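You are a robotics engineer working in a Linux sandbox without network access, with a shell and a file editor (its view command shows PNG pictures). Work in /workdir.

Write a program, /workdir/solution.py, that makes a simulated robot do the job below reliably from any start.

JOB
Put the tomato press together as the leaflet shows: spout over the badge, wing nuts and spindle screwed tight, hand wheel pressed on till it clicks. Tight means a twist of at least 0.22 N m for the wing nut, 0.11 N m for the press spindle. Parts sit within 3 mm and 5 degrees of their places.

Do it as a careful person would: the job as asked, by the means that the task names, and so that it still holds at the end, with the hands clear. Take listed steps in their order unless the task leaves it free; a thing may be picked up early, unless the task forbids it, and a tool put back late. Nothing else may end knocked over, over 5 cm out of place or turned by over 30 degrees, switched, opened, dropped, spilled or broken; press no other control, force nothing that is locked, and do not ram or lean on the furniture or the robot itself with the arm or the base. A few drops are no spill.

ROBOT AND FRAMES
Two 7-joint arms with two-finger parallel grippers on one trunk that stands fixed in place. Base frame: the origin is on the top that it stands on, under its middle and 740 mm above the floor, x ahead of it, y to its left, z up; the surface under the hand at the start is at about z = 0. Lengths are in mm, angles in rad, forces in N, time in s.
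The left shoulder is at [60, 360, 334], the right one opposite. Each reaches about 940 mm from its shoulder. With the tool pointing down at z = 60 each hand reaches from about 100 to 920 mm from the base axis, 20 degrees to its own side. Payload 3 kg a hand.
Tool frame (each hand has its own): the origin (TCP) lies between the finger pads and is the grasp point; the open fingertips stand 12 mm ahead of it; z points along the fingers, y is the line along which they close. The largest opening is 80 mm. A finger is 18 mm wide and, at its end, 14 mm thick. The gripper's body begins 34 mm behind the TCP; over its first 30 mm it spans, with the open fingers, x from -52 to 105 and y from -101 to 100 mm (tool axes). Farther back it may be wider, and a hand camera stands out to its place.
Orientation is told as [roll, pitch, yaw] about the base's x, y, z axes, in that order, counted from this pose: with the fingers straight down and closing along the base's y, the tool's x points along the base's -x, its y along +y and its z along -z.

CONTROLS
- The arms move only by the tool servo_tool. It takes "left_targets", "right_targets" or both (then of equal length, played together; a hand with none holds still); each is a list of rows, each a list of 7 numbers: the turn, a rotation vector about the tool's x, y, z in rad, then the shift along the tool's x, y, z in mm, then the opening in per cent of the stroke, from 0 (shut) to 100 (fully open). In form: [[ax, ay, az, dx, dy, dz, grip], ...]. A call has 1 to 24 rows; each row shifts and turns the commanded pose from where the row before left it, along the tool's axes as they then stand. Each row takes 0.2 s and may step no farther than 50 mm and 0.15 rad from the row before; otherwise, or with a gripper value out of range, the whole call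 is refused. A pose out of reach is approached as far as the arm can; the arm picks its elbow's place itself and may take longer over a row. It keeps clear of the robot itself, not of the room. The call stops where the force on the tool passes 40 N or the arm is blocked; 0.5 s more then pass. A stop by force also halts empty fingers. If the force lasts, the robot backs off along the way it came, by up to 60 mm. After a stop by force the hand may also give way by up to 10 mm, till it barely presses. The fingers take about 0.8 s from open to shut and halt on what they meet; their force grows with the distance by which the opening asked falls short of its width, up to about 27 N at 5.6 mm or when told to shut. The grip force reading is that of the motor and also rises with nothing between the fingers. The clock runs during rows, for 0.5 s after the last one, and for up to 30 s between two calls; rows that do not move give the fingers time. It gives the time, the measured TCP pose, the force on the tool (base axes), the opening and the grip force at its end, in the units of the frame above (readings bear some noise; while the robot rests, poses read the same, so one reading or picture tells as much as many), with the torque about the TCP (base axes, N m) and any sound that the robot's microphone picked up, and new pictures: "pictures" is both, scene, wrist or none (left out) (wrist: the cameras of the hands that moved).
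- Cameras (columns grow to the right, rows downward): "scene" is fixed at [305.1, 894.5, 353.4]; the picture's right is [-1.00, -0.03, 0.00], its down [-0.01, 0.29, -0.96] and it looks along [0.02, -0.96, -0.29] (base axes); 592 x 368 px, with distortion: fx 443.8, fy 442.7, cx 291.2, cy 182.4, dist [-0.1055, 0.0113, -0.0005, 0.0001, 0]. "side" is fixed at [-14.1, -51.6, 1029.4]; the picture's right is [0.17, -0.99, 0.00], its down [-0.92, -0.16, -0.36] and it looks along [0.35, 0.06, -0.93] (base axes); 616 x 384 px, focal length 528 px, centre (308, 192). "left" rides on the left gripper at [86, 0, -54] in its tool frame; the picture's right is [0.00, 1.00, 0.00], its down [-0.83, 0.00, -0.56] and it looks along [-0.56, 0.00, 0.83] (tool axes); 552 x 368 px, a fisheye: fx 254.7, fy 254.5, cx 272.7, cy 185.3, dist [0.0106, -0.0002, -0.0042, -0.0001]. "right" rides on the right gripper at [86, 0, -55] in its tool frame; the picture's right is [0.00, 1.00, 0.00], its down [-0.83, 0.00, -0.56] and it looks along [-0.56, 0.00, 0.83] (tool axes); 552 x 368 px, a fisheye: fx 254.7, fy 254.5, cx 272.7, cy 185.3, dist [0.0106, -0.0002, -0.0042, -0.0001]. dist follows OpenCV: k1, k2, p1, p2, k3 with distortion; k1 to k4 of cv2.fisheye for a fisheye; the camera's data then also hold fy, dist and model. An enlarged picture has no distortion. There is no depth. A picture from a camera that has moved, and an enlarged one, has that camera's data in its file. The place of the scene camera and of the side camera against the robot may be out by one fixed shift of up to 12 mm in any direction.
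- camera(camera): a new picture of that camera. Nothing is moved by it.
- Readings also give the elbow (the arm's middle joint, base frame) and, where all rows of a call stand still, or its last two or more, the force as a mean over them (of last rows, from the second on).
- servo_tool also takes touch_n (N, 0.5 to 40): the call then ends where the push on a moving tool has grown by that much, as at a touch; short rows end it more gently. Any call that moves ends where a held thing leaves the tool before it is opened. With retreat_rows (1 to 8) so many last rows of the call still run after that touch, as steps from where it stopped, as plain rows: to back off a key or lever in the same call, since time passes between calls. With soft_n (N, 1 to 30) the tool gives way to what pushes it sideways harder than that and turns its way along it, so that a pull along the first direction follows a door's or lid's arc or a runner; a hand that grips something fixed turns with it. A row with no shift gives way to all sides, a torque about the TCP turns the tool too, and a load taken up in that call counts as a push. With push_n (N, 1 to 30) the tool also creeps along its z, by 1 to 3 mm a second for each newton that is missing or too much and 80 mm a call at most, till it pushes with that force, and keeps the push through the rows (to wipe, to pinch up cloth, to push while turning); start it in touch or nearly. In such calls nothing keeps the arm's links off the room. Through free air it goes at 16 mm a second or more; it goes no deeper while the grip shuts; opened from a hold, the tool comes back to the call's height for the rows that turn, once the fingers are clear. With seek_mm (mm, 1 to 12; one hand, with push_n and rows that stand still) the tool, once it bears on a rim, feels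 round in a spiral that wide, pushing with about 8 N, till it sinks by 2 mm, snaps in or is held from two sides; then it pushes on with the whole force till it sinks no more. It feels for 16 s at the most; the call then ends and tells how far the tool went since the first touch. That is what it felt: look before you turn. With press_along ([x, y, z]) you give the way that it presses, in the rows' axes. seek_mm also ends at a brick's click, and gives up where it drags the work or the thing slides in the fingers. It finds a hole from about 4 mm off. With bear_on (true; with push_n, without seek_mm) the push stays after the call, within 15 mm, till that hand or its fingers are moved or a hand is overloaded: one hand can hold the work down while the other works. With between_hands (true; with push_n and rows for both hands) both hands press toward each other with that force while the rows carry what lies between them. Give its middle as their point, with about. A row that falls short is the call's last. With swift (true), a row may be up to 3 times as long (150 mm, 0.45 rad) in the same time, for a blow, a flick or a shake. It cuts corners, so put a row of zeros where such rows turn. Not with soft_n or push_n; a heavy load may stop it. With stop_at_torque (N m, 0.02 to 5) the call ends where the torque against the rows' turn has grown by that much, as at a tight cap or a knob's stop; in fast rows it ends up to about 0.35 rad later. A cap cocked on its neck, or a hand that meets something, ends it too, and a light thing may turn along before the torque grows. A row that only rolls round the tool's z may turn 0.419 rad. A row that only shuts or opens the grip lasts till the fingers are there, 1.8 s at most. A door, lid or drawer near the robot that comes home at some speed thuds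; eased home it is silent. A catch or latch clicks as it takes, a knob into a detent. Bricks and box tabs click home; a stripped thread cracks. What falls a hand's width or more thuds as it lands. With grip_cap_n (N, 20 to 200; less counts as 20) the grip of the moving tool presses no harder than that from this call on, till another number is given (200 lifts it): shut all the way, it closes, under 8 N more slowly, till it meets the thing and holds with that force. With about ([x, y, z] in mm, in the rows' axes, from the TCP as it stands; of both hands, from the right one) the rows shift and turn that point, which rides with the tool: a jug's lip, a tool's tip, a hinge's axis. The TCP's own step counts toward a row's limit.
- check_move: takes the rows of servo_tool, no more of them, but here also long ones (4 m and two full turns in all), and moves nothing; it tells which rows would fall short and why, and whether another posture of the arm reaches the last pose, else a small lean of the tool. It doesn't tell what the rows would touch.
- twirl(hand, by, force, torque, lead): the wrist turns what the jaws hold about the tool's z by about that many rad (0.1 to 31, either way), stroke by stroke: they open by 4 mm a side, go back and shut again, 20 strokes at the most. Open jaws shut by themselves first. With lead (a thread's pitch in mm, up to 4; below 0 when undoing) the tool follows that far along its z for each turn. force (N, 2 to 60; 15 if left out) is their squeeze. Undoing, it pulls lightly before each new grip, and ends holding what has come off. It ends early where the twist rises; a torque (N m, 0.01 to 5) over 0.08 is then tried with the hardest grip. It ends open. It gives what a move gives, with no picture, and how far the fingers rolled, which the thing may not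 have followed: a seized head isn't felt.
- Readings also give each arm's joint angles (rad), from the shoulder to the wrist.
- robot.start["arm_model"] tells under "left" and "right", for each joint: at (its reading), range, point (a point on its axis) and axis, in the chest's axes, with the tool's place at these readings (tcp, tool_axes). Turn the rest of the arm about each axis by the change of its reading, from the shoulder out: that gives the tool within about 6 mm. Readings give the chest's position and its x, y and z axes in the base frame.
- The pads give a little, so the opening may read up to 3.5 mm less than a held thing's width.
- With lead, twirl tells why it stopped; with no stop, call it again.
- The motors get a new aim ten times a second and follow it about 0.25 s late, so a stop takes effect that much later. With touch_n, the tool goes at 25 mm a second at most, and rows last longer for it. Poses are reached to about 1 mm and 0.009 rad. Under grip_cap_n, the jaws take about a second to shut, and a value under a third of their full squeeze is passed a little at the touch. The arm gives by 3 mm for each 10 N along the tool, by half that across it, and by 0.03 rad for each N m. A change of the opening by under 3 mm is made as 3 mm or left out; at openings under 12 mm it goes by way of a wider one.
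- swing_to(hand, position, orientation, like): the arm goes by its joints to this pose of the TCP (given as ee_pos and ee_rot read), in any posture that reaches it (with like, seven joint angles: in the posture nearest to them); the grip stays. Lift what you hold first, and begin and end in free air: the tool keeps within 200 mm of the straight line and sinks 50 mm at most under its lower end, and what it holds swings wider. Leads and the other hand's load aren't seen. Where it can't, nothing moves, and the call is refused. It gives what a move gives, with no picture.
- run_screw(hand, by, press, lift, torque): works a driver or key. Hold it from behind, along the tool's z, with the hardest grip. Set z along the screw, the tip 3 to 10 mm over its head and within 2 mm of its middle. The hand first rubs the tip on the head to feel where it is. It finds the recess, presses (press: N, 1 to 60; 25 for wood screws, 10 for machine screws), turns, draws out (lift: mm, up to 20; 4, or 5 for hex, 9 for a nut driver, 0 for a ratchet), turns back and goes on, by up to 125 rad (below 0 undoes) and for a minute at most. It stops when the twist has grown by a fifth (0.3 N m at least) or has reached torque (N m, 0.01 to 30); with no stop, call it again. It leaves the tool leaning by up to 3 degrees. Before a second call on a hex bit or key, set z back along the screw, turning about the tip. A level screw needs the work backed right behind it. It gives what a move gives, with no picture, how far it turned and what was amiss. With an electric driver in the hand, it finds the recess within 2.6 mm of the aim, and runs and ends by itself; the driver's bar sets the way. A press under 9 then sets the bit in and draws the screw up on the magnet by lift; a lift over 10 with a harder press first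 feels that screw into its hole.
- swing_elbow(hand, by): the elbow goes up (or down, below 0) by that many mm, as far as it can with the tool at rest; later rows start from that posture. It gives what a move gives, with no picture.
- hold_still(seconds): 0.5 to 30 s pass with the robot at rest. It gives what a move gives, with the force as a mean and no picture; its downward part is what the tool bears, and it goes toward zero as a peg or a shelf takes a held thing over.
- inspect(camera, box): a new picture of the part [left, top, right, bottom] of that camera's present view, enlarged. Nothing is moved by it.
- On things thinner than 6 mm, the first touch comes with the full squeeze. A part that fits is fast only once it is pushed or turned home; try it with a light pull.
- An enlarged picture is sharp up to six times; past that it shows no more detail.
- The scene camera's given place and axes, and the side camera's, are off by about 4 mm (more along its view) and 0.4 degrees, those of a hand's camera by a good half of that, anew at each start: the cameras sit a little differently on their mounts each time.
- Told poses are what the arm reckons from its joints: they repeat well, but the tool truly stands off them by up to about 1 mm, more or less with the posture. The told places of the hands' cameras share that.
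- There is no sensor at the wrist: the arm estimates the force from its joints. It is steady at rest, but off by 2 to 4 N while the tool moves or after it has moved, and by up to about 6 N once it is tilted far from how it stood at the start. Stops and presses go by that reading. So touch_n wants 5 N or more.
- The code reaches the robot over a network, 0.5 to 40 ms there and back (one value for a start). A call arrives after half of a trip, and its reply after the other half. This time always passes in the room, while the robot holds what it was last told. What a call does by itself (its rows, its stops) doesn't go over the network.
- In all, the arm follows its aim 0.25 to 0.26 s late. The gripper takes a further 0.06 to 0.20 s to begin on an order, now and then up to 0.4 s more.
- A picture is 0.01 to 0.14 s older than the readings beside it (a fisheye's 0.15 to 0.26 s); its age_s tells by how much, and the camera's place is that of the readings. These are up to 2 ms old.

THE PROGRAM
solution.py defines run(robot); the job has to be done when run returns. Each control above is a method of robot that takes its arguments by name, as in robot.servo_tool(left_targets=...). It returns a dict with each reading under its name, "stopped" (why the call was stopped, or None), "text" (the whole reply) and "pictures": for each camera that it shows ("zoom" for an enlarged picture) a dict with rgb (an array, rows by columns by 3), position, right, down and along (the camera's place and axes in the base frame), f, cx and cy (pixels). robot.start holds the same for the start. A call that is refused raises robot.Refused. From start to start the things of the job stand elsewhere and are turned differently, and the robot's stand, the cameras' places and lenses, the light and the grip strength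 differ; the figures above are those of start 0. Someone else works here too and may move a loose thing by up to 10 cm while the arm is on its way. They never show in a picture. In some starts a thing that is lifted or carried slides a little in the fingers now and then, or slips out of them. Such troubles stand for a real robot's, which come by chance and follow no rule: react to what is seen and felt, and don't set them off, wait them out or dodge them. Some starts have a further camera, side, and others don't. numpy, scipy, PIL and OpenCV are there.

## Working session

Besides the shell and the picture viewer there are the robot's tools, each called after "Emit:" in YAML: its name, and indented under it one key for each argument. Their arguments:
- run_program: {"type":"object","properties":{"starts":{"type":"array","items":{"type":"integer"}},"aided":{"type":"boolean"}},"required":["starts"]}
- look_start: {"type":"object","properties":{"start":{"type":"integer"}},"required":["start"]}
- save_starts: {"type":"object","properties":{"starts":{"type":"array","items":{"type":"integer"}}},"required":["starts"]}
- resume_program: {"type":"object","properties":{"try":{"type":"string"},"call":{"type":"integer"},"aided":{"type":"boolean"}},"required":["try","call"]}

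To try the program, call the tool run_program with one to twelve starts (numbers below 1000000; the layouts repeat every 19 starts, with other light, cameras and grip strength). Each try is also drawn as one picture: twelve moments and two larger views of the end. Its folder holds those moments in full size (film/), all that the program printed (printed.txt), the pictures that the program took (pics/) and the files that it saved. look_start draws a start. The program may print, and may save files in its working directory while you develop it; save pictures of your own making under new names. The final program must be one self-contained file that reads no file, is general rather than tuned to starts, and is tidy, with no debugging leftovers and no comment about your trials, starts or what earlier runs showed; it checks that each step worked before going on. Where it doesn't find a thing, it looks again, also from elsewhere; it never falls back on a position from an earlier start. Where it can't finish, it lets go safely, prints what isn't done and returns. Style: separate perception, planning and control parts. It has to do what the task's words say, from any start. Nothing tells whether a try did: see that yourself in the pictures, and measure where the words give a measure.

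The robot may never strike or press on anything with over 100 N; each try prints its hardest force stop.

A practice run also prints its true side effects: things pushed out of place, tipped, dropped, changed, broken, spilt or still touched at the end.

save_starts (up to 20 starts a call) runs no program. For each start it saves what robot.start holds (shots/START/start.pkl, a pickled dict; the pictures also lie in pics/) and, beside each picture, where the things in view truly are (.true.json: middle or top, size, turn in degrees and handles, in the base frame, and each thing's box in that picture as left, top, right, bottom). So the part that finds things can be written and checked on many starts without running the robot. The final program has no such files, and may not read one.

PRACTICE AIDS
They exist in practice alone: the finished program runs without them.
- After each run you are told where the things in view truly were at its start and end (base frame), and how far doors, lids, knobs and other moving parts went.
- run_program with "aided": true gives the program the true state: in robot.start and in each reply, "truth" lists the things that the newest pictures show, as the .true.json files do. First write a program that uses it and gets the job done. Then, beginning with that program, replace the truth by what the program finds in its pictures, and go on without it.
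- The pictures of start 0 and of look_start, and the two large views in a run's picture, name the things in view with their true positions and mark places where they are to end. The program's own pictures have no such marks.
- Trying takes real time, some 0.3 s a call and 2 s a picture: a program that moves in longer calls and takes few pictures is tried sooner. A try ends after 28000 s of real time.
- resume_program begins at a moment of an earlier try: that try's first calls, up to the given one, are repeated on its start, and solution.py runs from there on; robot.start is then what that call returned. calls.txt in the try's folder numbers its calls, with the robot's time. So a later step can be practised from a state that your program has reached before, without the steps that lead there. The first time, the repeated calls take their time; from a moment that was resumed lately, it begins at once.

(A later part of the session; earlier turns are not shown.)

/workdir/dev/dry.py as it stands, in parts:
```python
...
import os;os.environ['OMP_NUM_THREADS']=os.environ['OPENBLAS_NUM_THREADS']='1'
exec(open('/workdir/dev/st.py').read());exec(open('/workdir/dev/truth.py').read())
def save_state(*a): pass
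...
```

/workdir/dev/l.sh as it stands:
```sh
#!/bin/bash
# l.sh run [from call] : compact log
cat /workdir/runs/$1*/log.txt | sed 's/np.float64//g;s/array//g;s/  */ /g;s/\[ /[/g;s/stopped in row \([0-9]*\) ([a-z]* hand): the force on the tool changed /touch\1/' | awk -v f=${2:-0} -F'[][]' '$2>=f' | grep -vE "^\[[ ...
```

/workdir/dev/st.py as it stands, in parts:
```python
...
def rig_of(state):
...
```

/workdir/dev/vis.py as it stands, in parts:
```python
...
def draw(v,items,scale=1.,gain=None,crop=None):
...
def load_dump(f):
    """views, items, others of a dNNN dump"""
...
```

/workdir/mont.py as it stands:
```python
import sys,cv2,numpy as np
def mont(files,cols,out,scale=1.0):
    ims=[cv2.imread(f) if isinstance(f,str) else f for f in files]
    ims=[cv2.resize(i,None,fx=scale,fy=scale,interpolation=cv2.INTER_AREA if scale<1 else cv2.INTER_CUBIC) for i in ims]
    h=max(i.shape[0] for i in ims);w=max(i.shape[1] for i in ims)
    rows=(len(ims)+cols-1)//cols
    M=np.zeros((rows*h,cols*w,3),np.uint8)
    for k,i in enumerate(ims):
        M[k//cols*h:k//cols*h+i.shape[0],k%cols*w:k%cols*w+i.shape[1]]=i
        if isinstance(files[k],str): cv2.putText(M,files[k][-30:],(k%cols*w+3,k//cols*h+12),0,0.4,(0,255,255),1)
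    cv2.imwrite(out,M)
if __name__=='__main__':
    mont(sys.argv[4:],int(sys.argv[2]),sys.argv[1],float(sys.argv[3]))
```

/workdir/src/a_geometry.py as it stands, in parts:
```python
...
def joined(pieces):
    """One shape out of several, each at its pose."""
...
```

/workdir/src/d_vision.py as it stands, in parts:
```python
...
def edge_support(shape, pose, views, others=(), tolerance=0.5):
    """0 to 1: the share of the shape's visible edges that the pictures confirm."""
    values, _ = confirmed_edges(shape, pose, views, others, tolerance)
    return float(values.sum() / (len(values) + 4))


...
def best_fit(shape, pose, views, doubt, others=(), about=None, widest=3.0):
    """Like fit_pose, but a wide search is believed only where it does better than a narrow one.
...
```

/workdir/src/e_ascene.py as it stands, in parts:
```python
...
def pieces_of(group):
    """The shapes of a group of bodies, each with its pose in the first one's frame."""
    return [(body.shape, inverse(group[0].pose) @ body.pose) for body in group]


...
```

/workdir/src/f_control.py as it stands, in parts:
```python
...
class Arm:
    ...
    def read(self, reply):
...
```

```bash
cd /workdir; for s in 99 102 106 111 112 113; do echo "$s: $(grep CPU runs/043_start$s/log.txt | awk '{printf "%s:%s ", substr($3,1,4),$4} END{print "rss",$6,$7}')"; done;  W=160 dev/l.sh 043_start99 100 | grep -E "=====|TROUBLE|examine|grip|disc \[" | head -24
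```

```text
99: basi:39 disc:44 surv:304 surv:318 surv:332 surv:344 rss 916 17:09:05
102: basi:39 surv:46 disc:53 surv:59 drum:67 plat:76 butt:85 surv:101 slee:114 slee:122 cros:130 wash:140 wash:150 nut:157 nut:258 surv:283 surv:307 surv:390 spin:466 whee:497 rss 382 17:36:52
106: basi:41 disc:48 drum:63 plat:76 butt:86 slee:95 slee:105 cros:112 wash:121 wash:126 nut:133 nut:188 surv:387 spin:481 whee:508 surv:521 surv:535 surv:631 surv:1218 surv:1315 rss 980 17:57:00
111: basi:41 surv:51 disc:58 drum:65 plat:73 surv:83 butt:92 slee:104 slee:112 cros:119 wash:127 wash:138 surv:183 nut:195 surv:374 surv:401 nut:439 surv:473 surv:509 surv:543 rss 374 17:32:50
112: basi:35 disc:42 surv:50 drum:57 surv:66 plat:78 butt:87 slee:96 slee:105 cros:113 wash:131 surv:151 wash:159 nut:168 surv:397 nut:450 surv:632 spin:688 whee:731 rss 676 17:41:16
113: basi:36 disc:43 drum:55 plat:63 butt:73 slee:84 slee:92 cros:107 wash:116 wash:129 nut:133 nut:193 spin:258 whee:296 rss 370 17:30:04
[110] examine basin [283.80 58.11 31.40] 0.000 moved [-0.93 -0.22 1.06] 0.765
[110] ===== disc left [256.14 413.58 18.85] 30.001 23.600 5.553 [350.00 385.54 8.00] 0.000 35.600 35.600 0.000
[123] examine disc [257.73 414.88 18.34] 0.000 moved [1.59 1.30 -0.51] 0.777
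[130] grip disc 22.100 [-0.04 -0.23 0.27] [0.00 -0.01 -0.00] 0.701
[135] grip disc 22.100 [-0.10 -0.50 0.26] [0.00 -0.01 0.00] 0.698
[146] ===== disc left [350.00 385.54 19.15] 0.256 23.600 2.401 [295.76 57.07 22.00] 0.000 35.600 35.600 0.000
[161] examine disc [348.30 387.01 18.66] 0.000 moved [-1.70 1.47 -0.49] 0.760
[168] grip disc 22.400 [-0.23 0.42 0.11] [0.00 0.00 0.00] 0.648
[175] TROUBLE the disc slipped out of the fingers
[207] disc [((0.39), ([415.00, 254.00, 18.00]), 0), ((0.22), ([338.00, -348.00, 12.00]), 0)]
[301] examine disc [611.94 346.54 11.07] 3.142 moved [0.24 1.98 0.22] 0.746
[301] TROUBLE no way was found to take the disc to its place
[344] examine disc [611.86 347.80 9.98] 3.142 moved [2.25 1.52 -0.87] 0.786
[344] TROUBLE no way was found to take the disc to its place
[390] examine disc [612.00 345.56 11.00] 3.142 moved [2.08 -1.08 0.15] 0.732
[390] TROUBLE no way was found to take the disc to its place
[434] examine disc [611.90 347.95 9.68] 3.142 moved [2.13 1.59 -1.17] 0.666
[434] TROUBLE no way was found to take the disc to its place
```

```bash
cd /workdir; grep "examine disc" runs/042_start90/log.txt | tail -1; n=$(ls runs/043_start106/state_*wheel* | sed 's/.*state_0*//;s/_.*//'); W=170 dev/l.sh 043_start106 $n | grep -E "=====|TROUBLE|examine|grip|wheel \[|DUMP|refused|down|shut|RESC" | head -44; tail -6 runs/043_start106/moves.txt | cut -c1-150
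```

```text
[1233] examine disc [397.67 253.76  -0.39] 3.142 moved [-1.50  0.82 -0.20] 0.518
[1473] examine spindle [197.96 114.36 152.09] 0.000 moved [-0.21 0.01 -0.42] 0.706
[1473] ===== wheel right [295.78 -298.76 17.81] 0.256 56 2.401 [198.12 114.38 176.00] 0.000 68.000 68.000 0.000
[1482] examine wheel [295.17 -299.80 15.16] 0.731 moved [-0.61 -1.03 -2.65] 0.736
[1485] down False [0.70 -0.57 -0.19] [0.30 1.10 0.90]
[1486] shut 55.100 [0.30 1.20 1.20]
[1490] grip wheel 54.700 [-1.59 -0.31 1.68] [0.00 -0.00 -0.00] 0.631
[1493] TROUBLE the right arm was stopped: stopped (right hand): the held thing left the tool; the commanded pose is now the measured one
[1494] TROUBLE the wheel slipped out of the fingers
[1524] wheel [((0.7), ([391.00, -67.00, 21.00]), 180), ((0.27), ([365.00, 654.00, 13.00]), 180)]
[1524] ===== wheel right [390.64 -67.42 20.55] 149.999 25.400036 6.874 [350.00 108.56 24.93] 1.396 37.400036 37.400036 14.000
[1540] examine wheel [390.00 -68.25 22.37] 3.142 moved [-0.64 -0.83 1.82] 0.730
[1545] down False [0.15 -0.06 -0.50] [-0.20 -0.10 1.40]
[1546] shut 24.800 [-0.20 -0.10 1.40]
[1550] grip wheel 24.800 [-1.08 -0.14 -1.80] [0.00 -0.02 0.00] 0.634
[1550] ===== wheel right held 151.116 25.800 5.293 [350.00 108.56 24.93] 1.396 25.800 37.800 14.000
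[1555] grip wheel 24.800 [-2.76 -0.61 -1.70] [0.00 -0.00 -0.00] 0.682
[1556] TROUBLE the right hand was stopped on its way
[1587] ===== wheel right held 150.373 25.500 5.586 [350.00 108.69 24.93] 1.396 25.500 37.500 14.000
[1596] grip wheel 24.500 [-2.69 -0.75 -1.73] [0.00 -0.00 -0.00] 0.696
[1606] ===== wheel left [350.00 121.05 27.10] 30.001 56 5.050 [350.00 121.05 0.00] 0.000 68.000 68.000 0.000
[1622] examine wheel [323.89 114.06 14.03] 3.142 moved [-26.11 -6.99 -13.08] 0.189
[1622] TROUBLE the wheel is not where it was
[1654] wheel [((0.22), ([375.00, 637.00, 10.00]), 180), ((0.22), ([275.00, 615.00, 13.00]), 180)]
[1676] DUMP {'wheel'} [([199.81, 116.48, 0.00])]
[1676] wheel [((0.53), ([50.00, -5.00, 136.00]), 0), ((0.22), ([375.00, 636.00, 11.00]), 180)]
[1676] ===== wheel left [49.66 -4.87 136.21] 15.002 56 5.966 [215.00 -148.77 8.00] 0.000 68.000 68.000 0.000
[1687] examine wheel [31.72 0.47 126.65] 0.000 moved [-17.94 5.35 -9.56] 0.164
[1687] TROUBLE the wheel is not where it was
[1720] wheel [((0.28), ([365.00, 654.00, 14.00]), 180), ((0.22), ([275.00, 615.00, 13.00]), 180)]
[1762] DUMP {'wheel'} [([199.86, 116.38, 0.00]), ([49.66, -4.87, 0.00])]
[1762] wheel [((0.28), ([365.00, 654.00, 14.00]), 180), ((0.22), ([275.00, 615.00, 13.00]), 180)]
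[1790] wheel [((0.29), ([365.00, 654.00, 13.00]), 180), ((0.23), ([275.00, 615.00, 12.00]), 180)]
[1822] wheel [((0.22), ([376.00, 638.00, 8.00]), 180), ((0.21), ([275.00, 614.00, 9.00]), 180)]
[1822] TROUBLE no wheel is at hand
[1853] wheel [((0.28), ([365.00, 654.00, 14.00]), 180), ((0.22), ([275.00, 615.00, 13.00]), 180)]
[1871] DUMP {'wheel'} [([199.95, 116.42, 0.00])]
[1871] wheel [((0.44), ([50.00, -5.00, 136.00]), 0), ((0.28), ([366.00, 654.00, 13.00]), 180)]
[1871] ===== wheel left [49.57 -5.14 135.97] 15.002 56 5.961 [215.00 -148.91 8.00] 0.000 68.000 68.000 0.000
[1881] examine wheel [23.28 0.63 120.69] 0.000 moved [-26.28 5.77 -15.28] 0.196
[1881] TROUBLE the wheel is not where it was
[1914] wheel [((0.28), ([365.00, 653.00, 14.00]), 180), ((0.22), ([275.00, 615.00, 13.00]), 180)]
[1962] TROUBLE the right arm was stopped: stopped (right hand): the arm was blocked (upper arm on something outside); the commanded pose is now the measured one
[1964] refused right [1.26 -0.46 1.02 2.31 -0.23 2.19 0.13] [0.76 -0.38 1.66 2.54 0.41 2.45 0.26]
[1966] refused right [1.02 -0.40 1.33 2.42 0.09 2.32 0.22] [0.76 -0.38 1.66 2.54 0.41 2.45 0.26]
1977 swing r 0 [ 242.60 -116.40  609.90] [-2.66 -1.16  1.90] [ 0.46 -0.86  0.88  2.51 -1.26  1.75  1.56] [ 0.20 -1.80 -5.00] 79.9   
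1980 swing r 0 [ 217.20 -187.00  377.70] [-1.43 -0.31  0.21] [ 0.27 -0.49  1.04  2.52 -0.49  2.02  1.11] [ 1.50 -1.00 -2.80] 79.9   
1982 swing r 0 [ 134.70 -202.60  321.90] [-1.44  0.34 -0.11] [ 0.19 -0.29  1.11  2.52 -0.11  2.17  0.89] [ 1.40  0.30 -1.80] 79.9   
1984 servo r 6 [  48.20 -191.40  325.30] [-1.71  0.97 -0.60] [ 0.21 -0.09  1.09  2.54  0.27  2.30  0.68] [ 2.30 -2.20 -1.40] 79.9   
1985 swing r 0 [ 218.20 -215.50  353.10] [-0.64  0.70 -0.35] [-0.13 -0.56  0.68  2.48  0.21  2.05  0.42] [ 0.60 -1.10  0.50] 79.9   
1986 swing r 0 [ 379.50 -360.20  485.60] [ 0.00 -0.01  0.00] [ 0.00 -0.75  0.00  2.35 -0.00  1.54  0.00] [-0.50 -1.10 -0.90] 79.9   
```

```bash
cd /workdir; n=$(ls runs/043_start111/state_*nut* | tail -1 | sed 's/.*state_0*//;s/_.*//'); W=170 dev/l.sh 043_start111 $n | grep -E "=====|TROUBLE|examine|grip|nut \[\(|DUMP|refused|down|shut|RESC" | head -24; grep -h "40 N\|passed" runs/043_start111/moves.txt runs/043_start106/moves.txt | cut -c1-220; grep -n "stops so far" runs/043_start111/log.txt runs/043_start106/log.txt | cut -c1-200;  python3 dev/mont.py /tmp/m.png 3 0.62 $(ls runs/043_start111/s*.jpg | tail -2) $(ls runs/043_start106/s*.jpg | tail -4)
```

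```text
[1256] examine nut [297.43 46.80 157.31] 0.000 moved [-0.64 0.62 -0.09] 0.810
[1268] examine nut [214.97 -218.64 6.63] 1.549 moved [0.58 0.47 -1.28] 0.831
[1268] TROUBLE no way was found to take the nut to its place
[1311] examine nut [214.37 -217.79 6.32] 1.545 moved [-0.04 1.43 -1.77] 0.835
[1311] TROUBLE no way was found to take the nut to its place
[1354] examine nut [214.90 -218.64 6.86] 1.549 moved [0.32 0.50 -1.11] 0.829
[1354] TROUBLE no way was found to take the nut to its place
[1397] examine nut [214.44 -217.68 6.16] 1.544 moved [0.06 1.47 -1.92] 0.834
[1397] TROUBLE no way was found to take the nut to its place
777 servo r 3 [129.20  98.00 168.40] [ 0.00  0.01 -1.83] [-0.10  0.44  1.47  2.48 -0.69  0.72 -2.54] [ 0.10 -0.10  0.50] 19.7 {'push_n': 7.0, 'seek_mm': 3.0} stopped in row 3 (right hand): the force on the tool passed it
807 servo r 3 [123.60  97.40 168.30] [ 0.00  0.01 -1.83] [-0.09  0.42  1.48  2.49 -0.67  0.71 -2.54] [ 0.10 -0.80  1.00] 19.7 {'push_n': 7.0, 'seek_mm': 3.0} stopped in row 3 (right hand): the force on the tool passed it
1556 servo r 4 [350.10 105.60  34.10] [ 0.00  1.23 -1.58] [ 0.06  0.82  0.71  2.27  2.22  0.72 -0.17] [ 0.50  0.30 -1.40] 24.5  stopped in row 4 (right hand): the force on the tool passed its limit  
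runs/043_start111/log.txt:252:[777]   REPLY ['stops so far: 1, the hardest at 40 N']
runs/043_start111/log.txt:269:[807]   REPLY ['stops so far: 2, the hardest at 40 N']
runs/043_start111/log.txt:341:[1041]   REPLY ['heard: thud', 'stops so far: 2, the hardest at 40 N']
runs/043_start111/log.txt:343:[1042]   REPLY ['stops so far: 2, the hardest at 40 N']
runs/043_start106/log.txt:486:[1556]   REPLY ['stops so far: 1, the hardest at 40 N']
runs/043_start106/log.txt:532:[1962]   REPLY ['stops so far: 2, the hardest at 40 N']
python3.13: can't open file '/workdir/dev/mont.py': [Errno 2] No such file or directory
```

```bash
cd /workdir; grep "TRUTH drain" runs/042_start90/log.txt | tail -4; W=170 dev/l.sh 043_start111 735 | awk -F'[][]' '$2<=812' | grep -vE "settle" | head -30; grep -E "^(77[3-8]) " runs/043_start111/moves.txt | cut -c1-130; grep -E "^(155[3-7]|1597|1598|1599|160[0-5]|195[89]|196[0-3]) " runs/043_start106/moves.txt | cut -c1-135;  python3 mont.py /tmp/m.png 3 0.62 $(ls runs/043_start111/s*.jpg | tail -2) $(ls runs/043_start106/s*_1622.jpg) $(ls runs/043_start106/s*_1596.jpg) $(ls runs/043_start106/film/* | tail -1)
```

```text
[175]     TRUTH draining disc 414.000 453.000 122.000 0 37
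[176]     TRUTH draining disc 525.000 478.000 221.000 0 40
[177]     TRUTH draining disc 612.000 477.000 325.000 0 57
[178]     TRUTH draining disc 663.000 421.000 11.000 0 0
[743] examine washer [441.17 -112.17 9.00] 0.042 moved [1.17 -1.57 -6.14] 0.873
[743] replan [-4.84 -1.56 -3.57] 0.645
[743] ===== washer right [441.17 -112.17 9.93] 0.256 22 3.684 [132.03 97.38 144.00] 0.000 34.000 34.000 0.000
[753] examine washer [440.80 -111.94 9.29] 0.005 moved [-0.37 0.23 -0.65] 0.822
[756] down False [0.15 -0.28 -0.15] [0.50 -1.00 1.80]
[757] grounded True [0.25 -0.28 -0.65] [0.20 -0.80 2.00]
[758] shut 19.700 [0.40 -0.20 1.30]
[762] grip washer 19.700 [0.01 0.06 0.25] [-0.00 -0.00 0.00] 0.769
[771] press [209.51 73.96 0.00] -0.300 moved [-0.75 1.15] 0.448 [9.6, 0.1] [9.2, -0.1] [9.9, -0.1] [10.4, -0.1]
[771] support base [211.40 73.63 0.08] moved [1.89 -0.32 0.08] 0.321
[773] grip washer 19.700 [0.01 0.62 -0.44] [-0.00 -0.02 0.00] 0.788
[775] touch 5.412 [0.00 -1.80 2.80]
[776] touch 5.412 [0.30 -1.50 2.30]
[777] REPLY ['stops so far: 1, the hardest at 40 N']
[777] seek [129.20 98.00 168.40] [0.10 -0.10 0.50] t: 1089.6 stopped in row 3 (right hand): the force on the tool passed its limit at 40 N (the readings are from after th
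[777] inserted [-3.21 0.09 12.61] [0.10 -0.10 0.50] [0.23 -0.01 0.10]
[784] press [206.30 75.16 0.00] -0.299 moved [-3.21 1.20] 0.509 [13.2, 0.2] [12.5, -0.1] [13.4, -0.0] [13.7, -0.3]
[784] support base [206.73 75.30 0.12] moved [0.44 0.14 0.12] 0.300
[786] grip washer 19.700 [0.02 0.88 -0.48] [-0.01 -0.02 0.00] 0.753
[792] touch 5.705 [0.10 -0.70 0.70]
[793] touch 5.705 [0.60 -0.50 0.20]
[794] seek [129.70 100.50 168.40] [-1.20 1.20 6.70] t: 1128.1 None
[794] inserted [2.23 0.99 12.61] [-1.20 1.20 6.70] [0.06 0.10 0.19]
[801] press [204.55 75.68 0.00] -0.302 moved [-1.75 0.52] 0.471 [14.8, 0.2] [13.9, -0.0] [15.1, -0.0] [15.3, 0.0]
[801] support base [206.30 75.51 0.57] moved [1.75 -0.17 0.57] 0.311
[803] grip washer 19.700 [0.02 0.73 -0.18] [-0.01 -0.02 0.00] 0.767
[805] touch 4.862 [1.00 -1.50 2.00]
[806] touch 4.862 [1.20 -1.50 2.10]
[807] REPLY ['stops so far: 2, the hardest at 40 N']
[807] seek [123.60 97.40 168.30] [0.10 -0.80 1.00] t: 1156.2 stopped in row 3 (right hand): the force on the tool passed its limit at 40 N (the readings are from after th
774 servo r 2 [132.20  97.80 172.90] [ 0.00  0.01 -1.83] [-0.13  0.43  1.50  2.48 -0.68  0.73 -2.55] [-1.30 -1.90  1.70] 19.7   
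775 servo r 11 [132.10  98.00 168.20] [ 0.00  0.01 -1.83] [-0.10  0.44  1.47  2.48 -0.69  0.72 -2.55] [ 0.00 -1.80  2.80] 19.7 {'t
776 servo r 6 [132.10  98.20 168.20] [ 0.00  0.01 -1.83] [-0.10  0.44  1.47  2.48 -0.69  0.72 -2.55] [ 0.30 -1.50  2.30] 19.7 {'to
777 servo r 3 [129.20  98.00 168.40] [ 0.00  0.01 -1.83] [-0.10  0.44  1.47  2.48 -0.69  0.72 -2.54] [ 0.10 -0.10  0.50] 19.7 {'pu
778 servo r 5 [132.70  97.90 201.50] [-0.00 -0.01 -1.84] [-0.24  0.46  1.64  2.46 -0.64  0.83 -2.57] [-0.10  0.00 -0.40] 19.7   
1553 swing r 0 [350.40 104.50 126.10] [ 0.02  1.24 -1.55] [-0.07  0.56  0.89  2.38  2.21  0.68  0.02] [ 0.70 -0.90 -0.50] 24.8   
1556 servo r 4 [350.10 105.60  34.10] [ 0.00  1.23 -1.58] [ 0.06  0.82  0.71  2.27  2.22  0.72 -0.17] [ 0.50  0.30 -1.40] 24.5  stopped
1557 servo r 3 [350.20 104.70 125.80] [ 0.01  1.24 -1.57] [-0.05  0.55  0.87  2.38  2.23  0.68  0.02] [ 0.70 -0.70 -1.00] 24.5   
1597 servo r 4 [351.10 104.40  33.60] [ 0.01  1.23 -1.57] [-0.10  0.95  0.85  2.24  2.19  0.58 -0.27] [ 0.50 -1.50 -0.30] 24.5   
1598 servo r 1 [351.20 105.30  33.60] [ 0.01  1.23 -1.57] [-0.10  0.95  0.85  2.23  2.19  0.58 -0.27] [ 1.40 -2.10 -0.60] 24.5   
1599 servo r 1 [350.10 105.60  33.70] [ 0.01  1.23 -1.57] [-0.10  0.95  0.85  2.24  2.19  0.58 -0.28] [ 1.60 -0.80 -1.00] 24.5   
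1600 servo r 1 [351.00 105.70  33.70] [ 0.01  1.23 -1.57] [-0.10  0.95  0.85  2.24  2.19  0.58 -0.27] [ 1.20 -1.20 -1.10] 24.5   
1601 servo r 1 [351.10 105.80  33.70] [ 0.01  1.23 -1.57] [-0.10  0.95  0.85  2.23  2.19  0.58 -0.28] [ 0.30 -0.70  0.20] 24.5   
1602 servo r 1 [350.10 104.50  33.80] [ 0.01  1.23 -1.57] [-0.10  0.95  0.85  2.24  2.19  0.58 -0.28] [-0.30  0.10  0.10] 24.5   
1603 servo r 2 [350.10 104.60  33.50] [ 0.01  1.22 -1.57] [-0.09  0.95  0.85  2.24  2.19  0.58 -0.28] [-0.40 -0.90  3.40] 24.5 {'touch_
1604 servo r 1 [350.10 104.70  33.40] [ 0.00  1.22 -1.57] [-0.09  0.95  0.85  2.24  2.19  0.58 -0.28] [ 0.50 -1.60 -0.20] 37.4   
1605 servo r 4 [350.50 104.10  43.80] [ 0.00  1.22 -1.57] [-0.11  0.92  0.87  2.25  2.20  0.57 -0.26] [ 1.90 -0.90 -2.10] 37.4   
1961 swing r 0 [ -57.50 -122.10  347.00] [-0.54  0.95 -3.09] [ 0.38  0.98  2.49  2.81 -1.11  2.17 -0.26] [-2.60  0.00 -2.80] 79.9   
1962 swing r 0 [ -64.70 -157.10  403.80] [-1.10  0.75  1.35] [ 1.26 -0.46  1.02  2.31 -0.23  2.19  0.13] [-0.80 -1.30 -3.60] 79.9  stop
1963 servo r 1 [ -64.60 -157.10  403.80] [-1.10  0.75  1.35] [ 1.26 -0.46  1.02  2.31 -0.23  2.19  0.13] [-0.40 -1.20 -3.70] 79.9   
```

View /tmp/m.png

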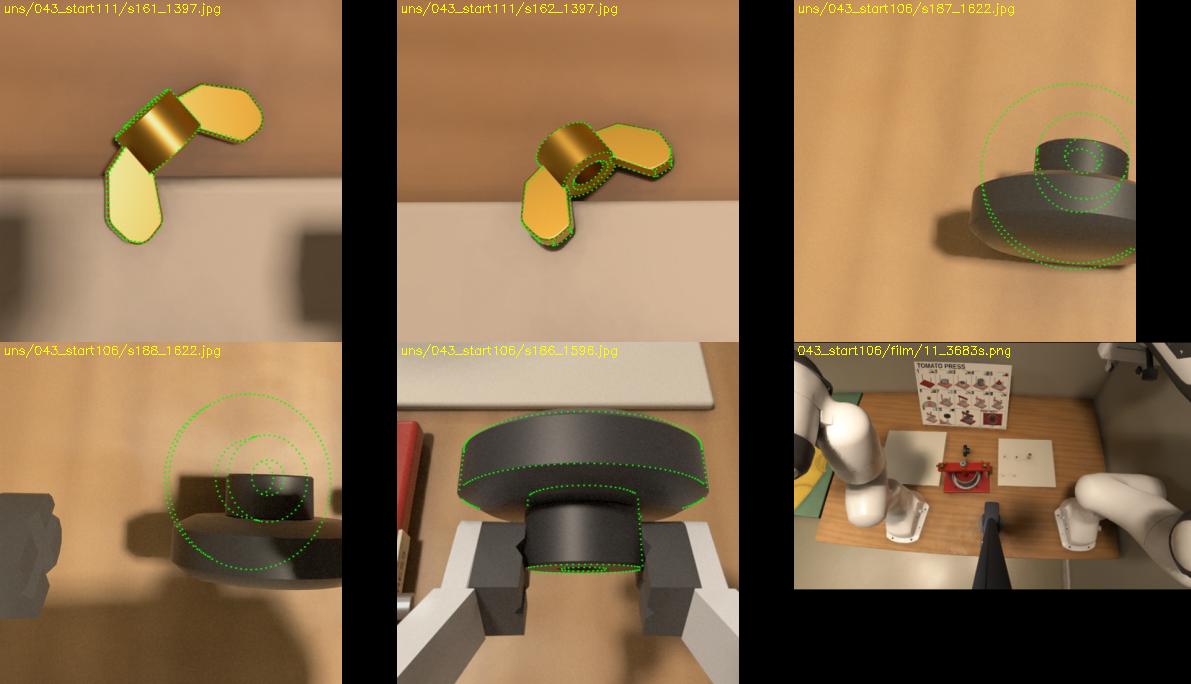

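```bash
cd /workdir; W=150 dev/l.sh 043_start111 640 | awk -F'[][]' '$2<=743' | grep -E "press|TROUBLE|=====|examine|base|CHECK|shut" | head -20; cat runs/043_start111/printed.txt | head -4;  grep -n "def best_fit" -A22 src/d_vision.py | grep -v '^[0-9]*-$'; python3 mont.py /tmp/m.png 4 0.55 $(ls runs/043_start111/s*_771.jpg) $(ls runs/043_start111/s*_6[5-9]?.jpg | tail -2)
```

```text
[654] press [218.06 71.91 0.00] -0.308 moved [0.16 0.10] 0.730 [-0.8, -0.1] [-1.0, -0.2] [-0.6, -0.1] [0.0, 0.0]
[654] examine washer [296.19 47.51 145.33] 0.000 moved [0.37 -0.31 -0.16] 0.857
[654] CHECK washer [-0.14 0.39 -0.17] -2.817 -0.170
[654] ===== washer right [269.77 -145.60 17.50] 15.002 22 2.234 [139.91 96.74 144.00] 0.000 34.000 34.000 5
[666] examine washer [270.43 -146.82 16.79] 0.000 moved [0.66 -1.21 -0.71] 0.737
[669] shut 20.900 [-0.60 0.60 0.70]
[681] press [208.60 73.18 0.00] -0.308 moved [-9.46 1.27] 0.411 [5.9, -0.1] [5.7, -0.2] [6.1, -0.0] [6.8, 0.0]
[681] support base [209.19 71.21 0.01] moved [0.59 -1.97 0.01] 0.210
[699] press [210.26 72.80 0.00] -0.304 moved [1.66 -0.38] 0.395 [8.8, 0.1] [8.5, 0.0] [8.9, 0.2] [9.6, 0.3]
[699] support base [209.74 71.23 0.36] moved [-0.52 -1.57 0.36] 0.231
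[701] ===== washer right held 34.216 20.700 0.291 [439.16 -110.60 13.86] 0.597 20.700 32.700 0.000
[717] ===== washer right held 34.299 20.400 2.693 [439.15 -110.60 13.87] 0.599 20.400 32.400 12.000
[722] ===== washer right held 34.555 20.400 0.331 [439.15 -110.60 13.91] 0.603 20.400 32.400 0.000
[733] ===== washer right [440.00 -110.60 15.14] 15.002 22 2.020 [132.03 97.38 144.00] 0.000 34.000 34.000 5
[743] examine washer [441.17 -112.17 9.00] 0.042 moved [1.17 -1.57 -6.14] 0.873
[743] ===== washer right [441.17 -112.17 9.93] 0.256 22 3.684 [132.03 97.38 144.00] 0.000 34.000 34.000 0.000
At the basin: the basin slipped out of the fingers. Looking again.
At the plate: the plate slipped out of the fingers. Looking again.
At the washer: the washer does not go into its place. Looking again.
At the nut: the nut slipped out of the fingers. Looking again.
214:def best_fit(shape, pose, views, doubt, others=(), about=None, widest=3.0):
215-    """Like fit_pose, but a wide search is believed only where it does better than a narrow one.
216-    Also gives the share of the edges that the pictures confirm."""
217-    best = pose, -1.0
218-    for first in reversed(range(NARROWING.index(widest), len(NARROWING) - 1)):
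219-        found = fit_pose(shape, pose, views, NARROWING[first:], doubt, others, about)
220-        support = edge_support(shape, found, views, others, 0.3)
221-        best = (found, support) if support > best[1] + 0.005 else best
222-    return best
225-def held_pose(shape, taken, last, view, downs):
226-    """The pose of a held part in the tool's frame, from a picture in that frame, and how well it fits.
227-    Since it was taken, or last seen, it may have swung between the pads or slid where it has been down."""
228-    about = apply(inverse(taken), (0, 0, 4))
229-    slides = np.c_[np.zeros((len(downs), 3)), np.multiply(downs, (1, 0, 1))]
230-    doubt = np.diag(np.square((0.012, 0.04, 0.012, 0.35, 0.3, 0.35))) + 4.0 * slides.T @ slides / len(slides)
231-    best = best_fit(shape, taken, [view], doubt, about=about)
232-    other = best if last is taken else best_fit(shape, last, [view], doubt, about=about)
233-    best = other if other[1] > best[1] + 0.03 else best
234-    if best[1] < 0.6:
235-        starts = [shift(*far * slides.mean(0)[3:]) @ shift(x, 0, 4) @ rot_y(pitch) @ shift(z=-4) @ taken
236-                  for far, x, pitch in itertools.product((0, 4, 8), (-3, 0, 3), (-0.3, 0, 0.3))]
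```

View /tmp/m.png

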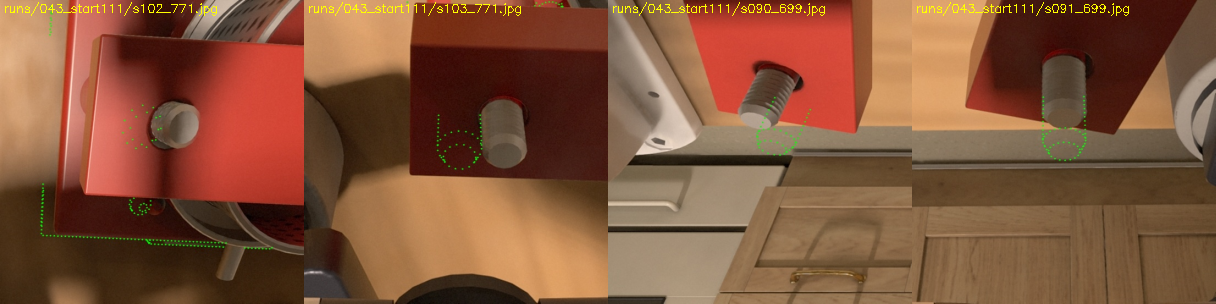

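```bash
cd /workdir; grep -n "def load_dump" -A14 dev/vis.py | cut -c1-200; ls runs/043_start111/d*_6[89]?_* runs/043_start111/state_0654*; grep -E "^(67[5-9]|68[01]) " runs/043_start111/moves.txt | cut -c1-110; cat > dev/q3.py <<'E'
exec(open('/workdir/dev/st.py').read())
r,rig=rig_of('043_start111/state_0654*');sc=rig.scene
whole,pose=joined(pieces_of(sc.built)),sc.built[0].pose
ims=[]
for n in (681,699,771):
    views=load_dump(glob.glob(f'/workdir/runs/043_start111/d*_{n}_*')[0])[0]
    print(n,[np.round(v.pose[:3,2],2) for v in views],edge_support(whole,pose,views,(),0.3))
    for w in (3.0,1.5):
        p,s=best_fit(whole,pose,views,(1e-4,1e-4,0.02,3,3,1e-3),widest=w);print(w,(p-pose)[:3,3],s)
    p,s=best_fit(whole,pose,views,(1e-4,1e-4,0.02,3,3,1.5));print('z',(p-pose)[:3,3],s)
    if n==681:
        for k,v in enumerate(views): cv2.imwrite(f'/tmp/v{k}.png',draw(v,[(whole,pose)]))
E
python3 dev/q3.py; python3 mont.py /tmp/m.png 2 0.8 /tmp/v0.png /tmp/v1.png
```

```text
60:def load_dump(f):
61-    """views, items, others of a dNNN dump"""
62-    import os
63-    d=os.path.dirname(f)
64-    if d not in _IDX:
65-        _IDX[d]={}
66-        for p in glob.glob(d+'/pics/*zoom*.png'): _IDX[d][int(cv2.imread(p).sum())]=p
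67-    V,I,O=pickle.load(open(f,'rb'));S=dict(SHAPES,finger=FINGER);g=lambda L:[(S[n],p) for n,p in L];views=[]
68-    for s,pose,fo,c,b,w in V:
69-        v=View(cv2.imread(_IDX[d][s])[:,:,::-1].copy(),pose,fo,c,g(b));v.wood=w;views.append(v)
70-    return views,g(I),g(O)
runs/043_start111/d087_681_base.pkl
runs/043_start111/d089_683_washer.pkl
runs/043_start111/d090_699_base.pkl
runs/043_start111/state_0654_washer.pkl
675 swing r 0 [142.60  96.80 205.30] [ 0.00 -0.26 -3.14] [ 0.55 -0.02  0.77  2.44  0.37  0.82 -2.09] [ 0.00 -0
676 servo r 3 [142.00  17.00 205.00] [ 0.00 -0.26 -3.14] [ 0.59 -0.29  0.70  2.67  0.58  0.88 -2.29] [-0.50  2
679 servo r 3 [143.30  96.10 205.00] [ 0.00 -0.26 -3.14] [ 0.55 -0.02  0.77  2.44  0.37  0.82 -2.09] [ 0.50 -0
681 [array([-0.76, -0.01, -0.65]), array([-0.76, -0.01, -0.65])] 0.17339125227279248
3.0 [-5.62  0.47 -0.00] 0.38777904673299823
1.5 [-5.62  0.47 -0.00] 0.38777904673299823
z [-2.61 -0.73 -0.55] 0.5379193343771425
699 [array([-0.76, -0.01, -0.65]), array([-0.76, -0.01, -0.65])] 0.17916050479510787
3.0 [-4.66  0.21 -0.00] 0.40803120396982945
1.5 [-4.66  0.21 -0.00] 0.40803120396982945
z [-1.85 -0.88 -0.50] 0.547119163389108
771 [array([-0.14, -0.55, -0.82]), array([-0.15, -0.54, -0.83])] 0.40389561379446975
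3.0 [ 1.02 -0.62  0.00] 0.6442498911441802
1.5 [ 1.02 -0.62  0.00] 0.6442498911441802
z [ 0.83 -0.34  0.32] 0.6048736032219866
```

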